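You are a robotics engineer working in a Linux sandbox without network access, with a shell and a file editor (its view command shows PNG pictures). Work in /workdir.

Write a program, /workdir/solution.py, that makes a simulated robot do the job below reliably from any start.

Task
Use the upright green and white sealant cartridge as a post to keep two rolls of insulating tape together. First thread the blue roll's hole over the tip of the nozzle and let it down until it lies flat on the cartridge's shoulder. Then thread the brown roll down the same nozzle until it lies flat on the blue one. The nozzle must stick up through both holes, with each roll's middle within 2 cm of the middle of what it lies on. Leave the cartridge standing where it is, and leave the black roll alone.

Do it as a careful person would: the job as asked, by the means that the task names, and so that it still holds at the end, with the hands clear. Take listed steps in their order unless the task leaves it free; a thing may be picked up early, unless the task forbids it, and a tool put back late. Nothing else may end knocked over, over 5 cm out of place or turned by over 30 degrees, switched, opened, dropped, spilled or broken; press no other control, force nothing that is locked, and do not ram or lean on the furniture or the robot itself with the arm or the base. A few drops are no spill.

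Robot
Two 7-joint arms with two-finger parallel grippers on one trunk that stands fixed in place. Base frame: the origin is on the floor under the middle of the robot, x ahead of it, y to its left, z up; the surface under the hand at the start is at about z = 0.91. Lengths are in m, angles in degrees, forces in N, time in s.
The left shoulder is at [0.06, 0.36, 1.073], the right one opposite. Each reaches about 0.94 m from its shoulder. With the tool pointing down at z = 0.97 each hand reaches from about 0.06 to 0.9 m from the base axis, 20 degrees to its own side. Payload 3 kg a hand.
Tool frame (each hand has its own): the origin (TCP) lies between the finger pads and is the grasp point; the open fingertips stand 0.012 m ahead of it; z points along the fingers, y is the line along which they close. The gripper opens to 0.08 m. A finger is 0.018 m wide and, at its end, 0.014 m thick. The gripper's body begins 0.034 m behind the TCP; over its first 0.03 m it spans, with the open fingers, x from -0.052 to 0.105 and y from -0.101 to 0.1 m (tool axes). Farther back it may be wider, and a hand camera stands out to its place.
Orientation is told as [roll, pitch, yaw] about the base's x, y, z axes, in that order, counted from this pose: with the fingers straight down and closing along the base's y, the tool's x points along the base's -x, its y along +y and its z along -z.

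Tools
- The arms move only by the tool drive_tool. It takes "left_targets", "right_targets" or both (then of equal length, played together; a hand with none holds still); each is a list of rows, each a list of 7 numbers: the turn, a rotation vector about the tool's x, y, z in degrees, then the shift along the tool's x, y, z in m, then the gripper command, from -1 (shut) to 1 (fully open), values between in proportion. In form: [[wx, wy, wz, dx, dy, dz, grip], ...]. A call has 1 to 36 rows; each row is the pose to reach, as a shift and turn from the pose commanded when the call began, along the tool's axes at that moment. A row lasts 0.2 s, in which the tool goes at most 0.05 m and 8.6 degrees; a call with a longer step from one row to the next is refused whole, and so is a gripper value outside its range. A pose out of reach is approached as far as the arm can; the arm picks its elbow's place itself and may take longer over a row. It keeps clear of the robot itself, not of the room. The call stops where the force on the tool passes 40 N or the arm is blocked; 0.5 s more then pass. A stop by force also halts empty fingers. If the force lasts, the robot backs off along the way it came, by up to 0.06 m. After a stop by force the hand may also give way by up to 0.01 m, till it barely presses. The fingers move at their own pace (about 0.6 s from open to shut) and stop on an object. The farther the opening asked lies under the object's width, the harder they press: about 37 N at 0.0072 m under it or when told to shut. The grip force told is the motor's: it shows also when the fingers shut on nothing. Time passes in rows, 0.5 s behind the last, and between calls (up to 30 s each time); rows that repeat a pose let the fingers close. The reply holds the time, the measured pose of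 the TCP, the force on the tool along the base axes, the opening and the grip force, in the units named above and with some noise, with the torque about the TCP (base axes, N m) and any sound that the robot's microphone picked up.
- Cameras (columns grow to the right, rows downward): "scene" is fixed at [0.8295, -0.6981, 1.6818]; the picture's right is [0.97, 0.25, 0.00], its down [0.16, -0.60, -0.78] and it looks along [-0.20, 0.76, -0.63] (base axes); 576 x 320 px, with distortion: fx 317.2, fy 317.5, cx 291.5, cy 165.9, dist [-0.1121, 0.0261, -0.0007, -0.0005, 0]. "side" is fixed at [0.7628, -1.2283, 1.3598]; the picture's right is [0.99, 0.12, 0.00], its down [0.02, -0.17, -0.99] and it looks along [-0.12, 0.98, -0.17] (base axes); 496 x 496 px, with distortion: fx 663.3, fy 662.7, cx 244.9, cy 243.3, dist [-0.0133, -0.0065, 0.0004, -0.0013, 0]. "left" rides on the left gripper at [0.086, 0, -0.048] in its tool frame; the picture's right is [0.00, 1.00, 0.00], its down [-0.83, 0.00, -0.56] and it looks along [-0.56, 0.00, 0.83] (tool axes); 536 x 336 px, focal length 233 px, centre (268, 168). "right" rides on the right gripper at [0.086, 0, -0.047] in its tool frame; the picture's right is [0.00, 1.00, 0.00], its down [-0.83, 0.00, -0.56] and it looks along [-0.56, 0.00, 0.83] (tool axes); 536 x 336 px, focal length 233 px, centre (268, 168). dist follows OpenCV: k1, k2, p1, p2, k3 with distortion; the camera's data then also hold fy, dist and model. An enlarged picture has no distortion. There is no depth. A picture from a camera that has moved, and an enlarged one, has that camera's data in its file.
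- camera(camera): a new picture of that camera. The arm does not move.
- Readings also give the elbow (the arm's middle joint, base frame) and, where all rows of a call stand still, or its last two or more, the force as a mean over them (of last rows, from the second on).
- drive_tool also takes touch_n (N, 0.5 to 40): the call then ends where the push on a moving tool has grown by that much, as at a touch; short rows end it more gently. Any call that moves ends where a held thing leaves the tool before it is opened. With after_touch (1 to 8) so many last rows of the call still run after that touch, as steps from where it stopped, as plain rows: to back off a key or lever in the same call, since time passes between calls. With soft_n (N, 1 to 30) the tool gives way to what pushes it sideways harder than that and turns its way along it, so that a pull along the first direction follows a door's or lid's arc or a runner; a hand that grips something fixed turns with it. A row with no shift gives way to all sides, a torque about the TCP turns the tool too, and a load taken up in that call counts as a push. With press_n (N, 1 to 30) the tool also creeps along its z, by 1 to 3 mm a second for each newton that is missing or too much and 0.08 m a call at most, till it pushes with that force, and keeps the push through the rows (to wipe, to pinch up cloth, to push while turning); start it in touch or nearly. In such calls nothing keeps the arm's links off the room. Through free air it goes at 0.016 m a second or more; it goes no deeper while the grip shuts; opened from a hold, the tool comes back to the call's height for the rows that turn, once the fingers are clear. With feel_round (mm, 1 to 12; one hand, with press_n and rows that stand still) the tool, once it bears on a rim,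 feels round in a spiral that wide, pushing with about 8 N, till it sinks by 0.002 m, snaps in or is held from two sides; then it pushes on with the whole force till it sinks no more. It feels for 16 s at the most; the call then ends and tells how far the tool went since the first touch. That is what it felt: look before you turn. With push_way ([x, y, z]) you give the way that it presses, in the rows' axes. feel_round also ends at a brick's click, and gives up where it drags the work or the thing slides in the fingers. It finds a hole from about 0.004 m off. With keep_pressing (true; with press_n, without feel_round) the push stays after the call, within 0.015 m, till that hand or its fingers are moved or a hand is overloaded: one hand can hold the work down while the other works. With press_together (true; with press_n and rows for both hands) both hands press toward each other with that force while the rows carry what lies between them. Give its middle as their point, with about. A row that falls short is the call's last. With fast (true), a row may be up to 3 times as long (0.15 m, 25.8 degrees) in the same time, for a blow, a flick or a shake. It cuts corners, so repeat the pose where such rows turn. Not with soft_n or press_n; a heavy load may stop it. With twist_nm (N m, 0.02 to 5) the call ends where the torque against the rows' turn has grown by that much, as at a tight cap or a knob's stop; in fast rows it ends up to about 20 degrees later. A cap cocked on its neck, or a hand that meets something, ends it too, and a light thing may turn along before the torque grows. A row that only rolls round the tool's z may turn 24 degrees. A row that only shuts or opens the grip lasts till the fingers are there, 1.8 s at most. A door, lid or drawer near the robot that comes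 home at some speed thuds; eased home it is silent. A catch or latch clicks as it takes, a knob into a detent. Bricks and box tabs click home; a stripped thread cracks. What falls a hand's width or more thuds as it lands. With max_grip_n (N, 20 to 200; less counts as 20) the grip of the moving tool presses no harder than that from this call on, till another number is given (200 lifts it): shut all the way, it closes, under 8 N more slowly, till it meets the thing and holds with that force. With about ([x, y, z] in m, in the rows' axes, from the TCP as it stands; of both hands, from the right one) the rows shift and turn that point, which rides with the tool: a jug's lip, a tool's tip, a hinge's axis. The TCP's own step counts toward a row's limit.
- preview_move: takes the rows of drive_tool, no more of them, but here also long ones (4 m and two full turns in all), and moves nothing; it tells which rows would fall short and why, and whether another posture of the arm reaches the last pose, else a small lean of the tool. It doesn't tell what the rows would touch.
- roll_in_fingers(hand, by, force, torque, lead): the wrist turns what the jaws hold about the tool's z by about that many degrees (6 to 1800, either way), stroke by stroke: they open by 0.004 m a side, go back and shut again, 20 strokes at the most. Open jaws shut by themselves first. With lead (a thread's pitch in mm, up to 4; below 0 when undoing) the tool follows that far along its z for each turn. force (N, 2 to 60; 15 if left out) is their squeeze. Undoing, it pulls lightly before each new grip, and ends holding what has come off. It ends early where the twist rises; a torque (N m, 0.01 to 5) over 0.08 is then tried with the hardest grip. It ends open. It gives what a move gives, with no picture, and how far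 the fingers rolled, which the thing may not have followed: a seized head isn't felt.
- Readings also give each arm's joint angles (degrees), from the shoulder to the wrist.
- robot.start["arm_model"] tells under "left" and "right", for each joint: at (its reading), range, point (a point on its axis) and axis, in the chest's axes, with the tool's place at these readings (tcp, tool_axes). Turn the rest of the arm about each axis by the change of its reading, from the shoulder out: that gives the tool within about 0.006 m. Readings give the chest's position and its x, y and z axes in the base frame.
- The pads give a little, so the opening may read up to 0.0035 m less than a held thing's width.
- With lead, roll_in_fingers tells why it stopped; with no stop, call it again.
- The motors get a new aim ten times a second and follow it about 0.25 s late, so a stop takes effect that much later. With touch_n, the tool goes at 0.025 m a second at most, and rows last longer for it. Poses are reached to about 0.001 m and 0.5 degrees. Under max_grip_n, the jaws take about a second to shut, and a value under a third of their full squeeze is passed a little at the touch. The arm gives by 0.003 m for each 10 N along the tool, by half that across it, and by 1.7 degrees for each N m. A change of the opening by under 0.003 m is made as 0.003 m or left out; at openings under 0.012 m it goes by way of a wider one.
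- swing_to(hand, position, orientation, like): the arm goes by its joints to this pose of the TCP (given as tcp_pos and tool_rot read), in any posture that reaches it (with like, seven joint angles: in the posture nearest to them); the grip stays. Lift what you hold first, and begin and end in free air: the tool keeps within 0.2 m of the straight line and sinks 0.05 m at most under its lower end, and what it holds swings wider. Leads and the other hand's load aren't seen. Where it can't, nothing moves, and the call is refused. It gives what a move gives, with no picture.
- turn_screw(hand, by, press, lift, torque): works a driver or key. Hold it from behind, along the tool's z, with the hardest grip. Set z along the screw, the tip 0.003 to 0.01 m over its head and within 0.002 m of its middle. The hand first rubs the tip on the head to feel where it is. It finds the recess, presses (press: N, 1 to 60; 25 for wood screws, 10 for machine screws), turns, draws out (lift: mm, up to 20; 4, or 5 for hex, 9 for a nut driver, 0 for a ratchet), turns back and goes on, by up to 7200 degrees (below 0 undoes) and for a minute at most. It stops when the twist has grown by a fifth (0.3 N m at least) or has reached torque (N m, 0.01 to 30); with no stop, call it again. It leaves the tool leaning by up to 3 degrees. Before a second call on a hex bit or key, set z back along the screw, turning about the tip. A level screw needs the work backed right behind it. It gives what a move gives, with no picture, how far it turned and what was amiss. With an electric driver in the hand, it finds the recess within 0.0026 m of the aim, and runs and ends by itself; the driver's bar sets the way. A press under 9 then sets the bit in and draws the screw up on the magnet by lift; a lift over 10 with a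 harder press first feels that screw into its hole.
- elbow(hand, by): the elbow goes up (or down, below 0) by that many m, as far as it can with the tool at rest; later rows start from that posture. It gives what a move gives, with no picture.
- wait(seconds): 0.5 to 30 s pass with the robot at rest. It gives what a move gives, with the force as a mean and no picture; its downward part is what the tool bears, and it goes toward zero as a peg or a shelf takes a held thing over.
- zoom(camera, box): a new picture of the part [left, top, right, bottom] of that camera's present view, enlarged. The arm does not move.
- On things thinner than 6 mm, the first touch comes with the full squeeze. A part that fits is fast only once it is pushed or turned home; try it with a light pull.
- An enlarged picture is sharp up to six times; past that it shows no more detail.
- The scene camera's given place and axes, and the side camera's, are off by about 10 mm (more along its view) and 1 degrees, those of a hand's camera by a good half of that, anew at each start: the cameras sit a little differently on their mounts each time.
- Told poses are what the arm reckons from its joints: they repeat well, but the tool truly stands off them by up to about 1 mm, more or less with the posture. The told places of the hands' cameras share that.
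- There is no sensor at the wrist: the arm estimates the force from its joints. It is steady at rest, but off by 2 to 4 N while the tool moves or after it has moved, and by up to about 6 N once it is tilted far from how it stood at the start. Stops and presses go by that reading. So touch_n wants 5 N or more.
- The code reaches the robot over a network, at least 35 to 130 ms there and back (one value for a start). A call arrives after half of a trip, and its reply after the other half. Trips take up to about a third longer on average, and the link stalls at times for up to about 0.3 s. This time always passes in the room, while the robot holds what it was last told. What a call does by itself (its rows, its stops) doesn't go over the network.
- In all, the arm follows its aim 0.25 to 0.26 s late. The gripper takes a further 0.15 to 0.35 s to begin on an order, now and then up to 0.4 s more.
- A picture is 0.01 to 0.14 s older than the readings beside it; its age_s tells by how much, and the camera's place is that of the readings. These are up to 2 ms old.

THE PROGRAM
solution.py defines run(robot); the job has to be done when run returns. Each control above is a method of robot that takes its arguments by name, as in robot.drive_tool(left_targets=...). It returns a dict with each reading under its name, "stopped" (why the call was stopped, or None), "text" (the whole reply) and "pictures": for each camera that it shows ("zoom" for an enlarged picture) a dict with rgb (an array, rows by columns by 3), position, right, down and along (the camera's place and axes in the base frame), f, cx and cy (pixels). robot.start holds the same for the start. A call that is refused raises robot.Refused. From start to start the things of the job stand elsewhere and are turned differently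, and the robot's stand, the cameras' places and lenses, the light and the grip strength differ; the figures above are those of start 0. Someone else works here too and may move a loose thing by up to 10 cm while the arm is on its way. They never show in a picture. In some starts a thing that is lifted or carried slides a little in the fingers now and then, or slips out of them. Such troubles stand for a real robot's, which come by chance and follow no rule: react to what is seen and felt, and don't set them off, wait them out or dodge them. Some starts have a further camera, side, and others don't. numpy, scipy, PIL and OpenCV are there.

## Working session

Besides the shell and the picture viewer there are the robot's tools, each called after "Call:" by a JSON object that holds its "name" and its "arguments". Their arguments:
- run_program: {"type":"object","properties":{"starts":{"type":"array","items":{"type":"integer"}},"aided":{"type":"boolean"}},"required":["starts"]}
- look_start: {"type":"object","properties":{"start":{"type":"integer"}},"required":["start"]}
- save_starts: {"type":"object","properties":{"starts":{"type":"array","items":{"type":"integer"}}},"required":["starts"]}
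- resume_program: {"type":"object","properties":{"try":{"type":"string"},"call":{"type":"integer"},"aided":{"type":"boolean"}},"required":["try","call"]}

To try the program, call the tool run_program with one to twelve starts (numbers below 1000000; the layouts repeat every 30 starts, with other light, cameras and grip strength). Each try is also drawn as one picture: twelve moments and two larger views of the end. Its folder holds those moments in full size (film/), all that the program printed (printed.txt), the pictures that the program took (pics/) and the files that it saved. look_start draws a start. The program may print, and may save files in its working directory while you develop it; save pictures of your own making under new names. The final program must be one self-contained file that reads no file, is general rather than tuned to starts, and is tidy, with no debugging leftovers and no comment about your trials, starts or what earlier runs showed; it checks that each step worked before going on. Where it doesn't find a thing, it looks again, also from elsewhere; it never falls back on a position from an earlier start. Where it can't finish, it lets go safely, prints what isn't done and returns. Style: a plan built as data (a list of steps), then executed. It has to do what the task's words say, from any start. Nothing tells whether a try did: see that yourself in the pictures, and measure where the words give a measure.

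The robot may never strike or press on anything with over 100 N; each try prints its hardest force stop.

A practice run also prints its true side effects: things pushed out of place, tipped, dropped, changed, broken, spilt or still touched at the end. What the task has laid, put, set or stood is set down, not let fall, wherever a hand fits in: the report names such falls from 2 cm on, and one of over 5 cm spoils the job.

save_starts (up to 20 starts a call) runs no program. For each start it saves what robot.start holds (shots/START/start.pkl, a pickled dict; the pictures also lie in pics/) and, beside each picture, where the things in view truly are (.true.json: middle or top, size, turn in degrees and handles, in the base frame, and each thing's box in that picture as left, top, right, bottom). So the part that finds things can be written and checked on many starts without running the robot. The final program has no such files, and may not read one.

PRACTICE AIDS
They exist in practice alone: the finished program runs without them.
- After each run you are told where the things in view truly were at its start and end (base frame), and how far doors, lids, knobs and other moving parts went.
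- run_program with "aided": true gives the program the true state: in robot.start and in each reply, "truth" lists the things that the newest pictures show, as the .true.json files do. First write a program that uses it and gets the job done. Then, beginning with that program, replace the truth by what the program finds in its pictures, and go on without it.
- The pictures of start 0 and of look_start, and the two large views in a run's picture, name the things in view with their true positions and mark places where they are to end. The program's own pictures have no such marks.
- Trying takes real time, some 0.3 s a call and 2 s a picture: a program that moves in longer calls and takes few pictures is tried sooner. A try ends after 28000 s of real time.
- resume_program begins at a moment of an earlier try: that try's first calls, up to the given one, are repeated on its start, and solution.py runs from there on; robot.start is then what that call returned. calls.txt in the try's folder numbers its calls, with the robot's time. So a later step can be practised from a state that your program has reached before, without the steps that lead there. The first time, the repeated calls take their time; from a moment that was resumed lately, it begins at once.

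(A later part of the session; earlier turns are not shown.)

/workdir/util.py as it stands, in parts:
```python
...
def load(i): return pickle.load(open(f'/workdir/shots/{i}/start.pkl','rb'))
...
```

```bash
cd /workdir && head -16 runs/012_start9/printed.txt; cat runs/012_start9/calls.txt | head -30 | cut -c1-200; cat > show.py <<'EOF'
import pickle,sys,numpy as np,cv2,glob
run=sys.argv[1]; L=pickle.load(open(glob.glob(f'/workdir/runs/{run}*/log.pkl')[-1],'rb'))
ims=[]
for k in map(int,sys.argv[2:]):
    im=cv2.resize(L[k]['picture']['rgb'],(536,336))[...,::-1].copy(); cv2.putText(im,f"{k} {L[k]['step']}",(4,16),0,.5,(0,255,255),1); ims.append(im)
n=3 if len(ims)>4 else 2
while len(ims)%n: ims.append(ims[0]*0)
cv2.imwrite('/workdir/v/show.png',np.vstack([np.hstack(ims[i:i+n]) for i in range(0,len(ims),n)]))
EOF
python3 show.py 012 8 9 10 11 12 13 14 15 23 24 25 27
```

```text
  pic2 t=0 corner [393.6 212.3  -0.6] cart [2. 6.] blue [-21.9  -4.2] brown [-14.2  -0.6]
  pic2 t=0 corner [394.1 212.5  -0.6] cart [-3.1  1.2] black x blue [-3.2  2. ] brown [-1.   1.6]
  pic2 t=0 corner [389.2 214.8   0.2] cart [2.9 2.3] black x blue [5.1 0.7] brown [ 4.9 -0.3]
choose blue ('8.9', 'right', 55) None cpu 3.4
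   drift [26.1  3.9 -8.6 85.6 31.5 96.1 51.3] [-9.4  0.2  9.9 -0.3 -0.7 -0.   0.6]
  enter right tilt 55 head 100 cost 3.7 rank 0 [ 30.8  16.4 -23.3  91.   62.   83.7  74.8]
  pic3 t=16 corner [391.8 206.5   0.3] cart [-2.9 -5.8] black [ 0.4 -3.3] blue [ 0.4 -4.4] brown [ 1.9 -3.8]
  pic4 t=19 corner [391.8 206.7   0.4] cart [-3.5 -4.8] blue [-1.  -1.6]
   STOP 27.2 drive_tool stopped in row 3 (right hand): the held thing left the tool; the commanded pose is now the measured one
Setback in step 'pick': the blue roll slipped out of the fingers
  pic6 t=34 corner [391.8 206.7   0.4] brown [-22.6  -1.3]
  enter right tilt 34 head 124 cost 0.3 rank 0 [30.7  8.6 -7.4 84.  34.5 93.8 79.7]
  pic7 t=36 corner [396.7 209.1   0.3] cart [-1.1 -2.6] black [ 2.8 -3.4] blue [ 1.7 -2.8] brown [ 2.7 -3.1]
choose blue ('7.9', 'right', 55) None cpu 3.4
  enter right tilt 55 head 84 cost 3.5 rank 0 [ 32.4   0.9 -19.2 111.3  61.3  62.3  81.2]
  pic8 t=42 corner [389.3 206.6   0.1] cart [-4.8 -5.9] black [-1.2 -3.1] blue [-1.4 -3.8]
1 6.9 s swing_to
2 8.7 s swing_to
3 10.7 s swing_to
4 12.7 s swing_to
5 14.9 s swing_to
6 16.4 s swing_to
7 16.5 s camera
8 19.4 s drive_tool
9 19.5 s camera
10 21.0 s drive_tool
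11 23.8 s drive_tool
12 26.0 s drive_tool
13 27.2 s drive_tool
14 28.6 s drive_tool
15 28.7 s camera
16 30.4 s drive_tool
17 33.6 s drive_tool
18 33.7 s camera
19 35.7 s swing_to
20 35.7 s camera
21 41.6 s swing_to
22 41.7 s camera
23 44.4 s drive_tool
24 44.4 s camera
25 45.8 s drive_tool
26 48.5 s drive_tool
27 50.1 s drive_tool
28 51.3 s drive_tool
29 52.9 s drive_tool
30 52.9 s camera
```

View /workdir/v/show.png

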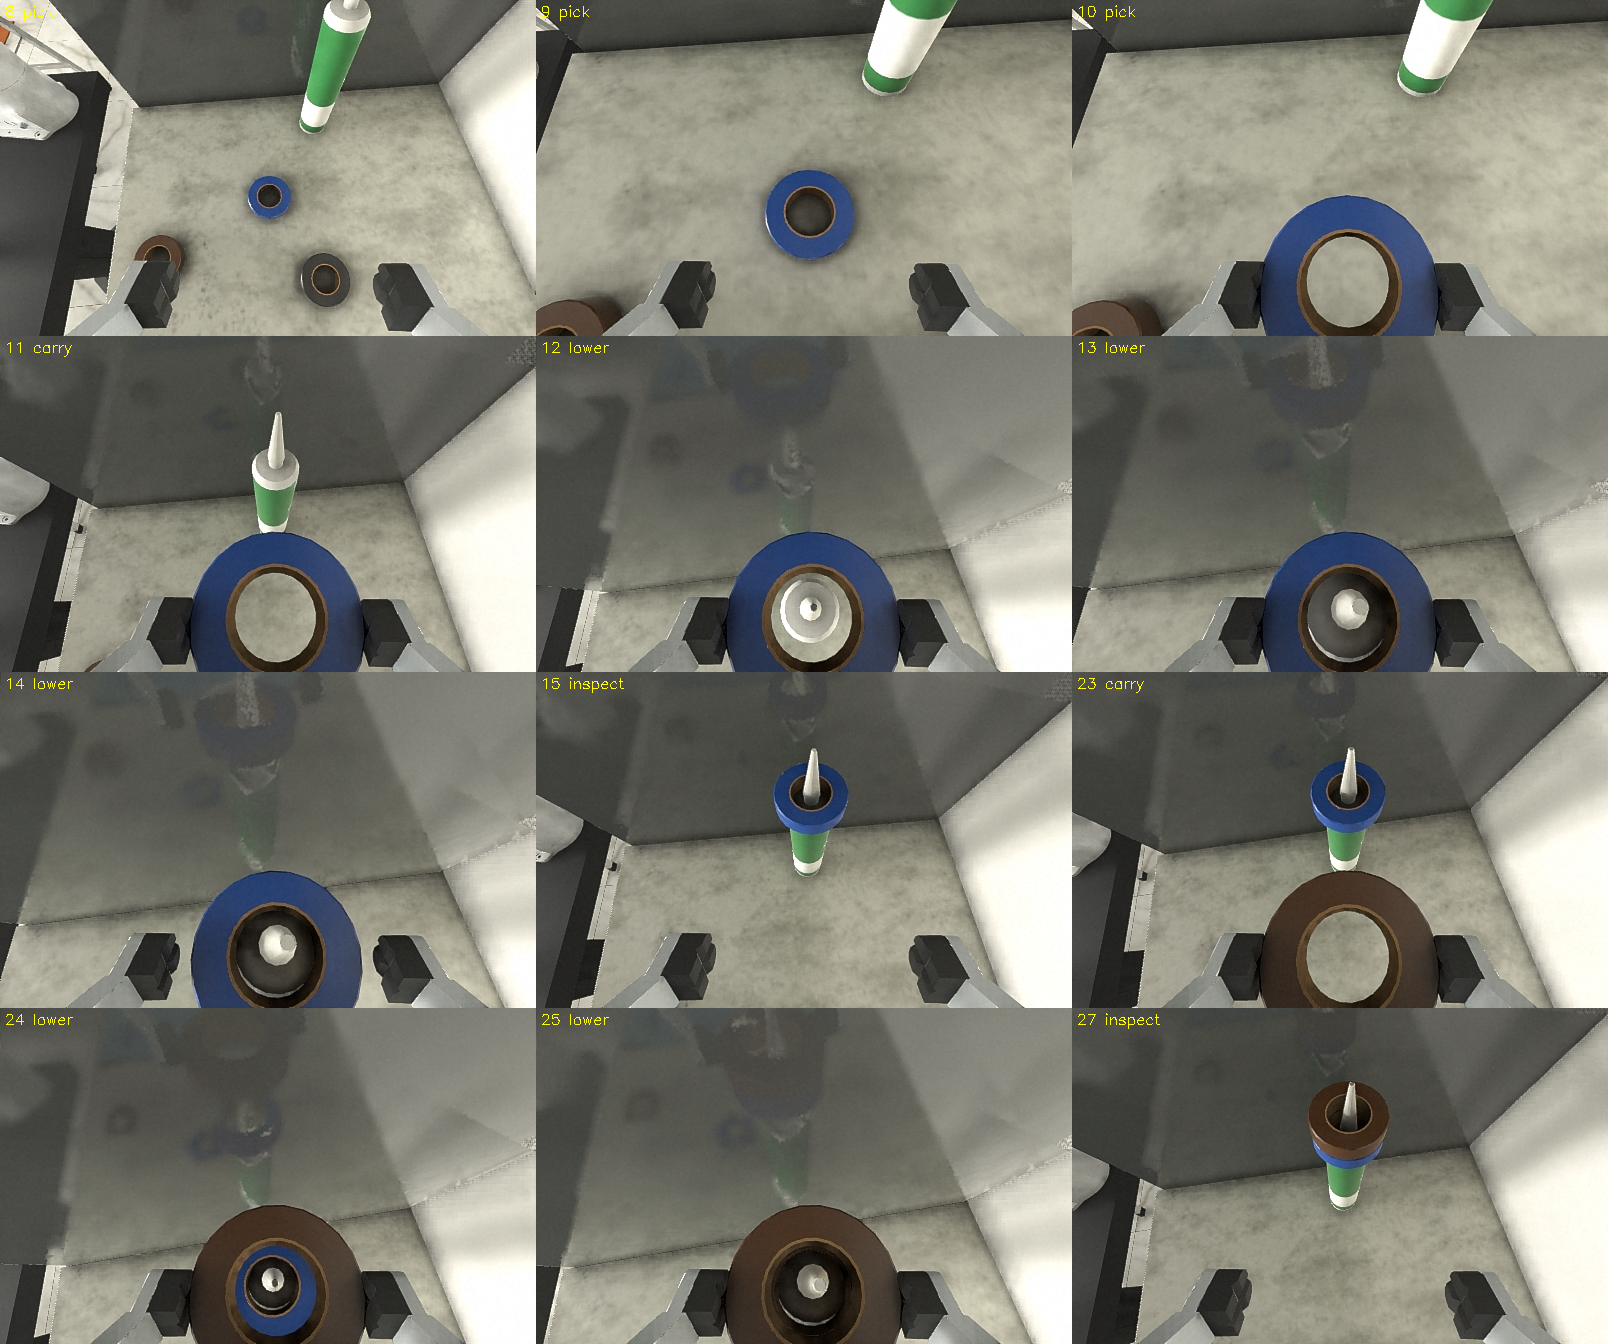

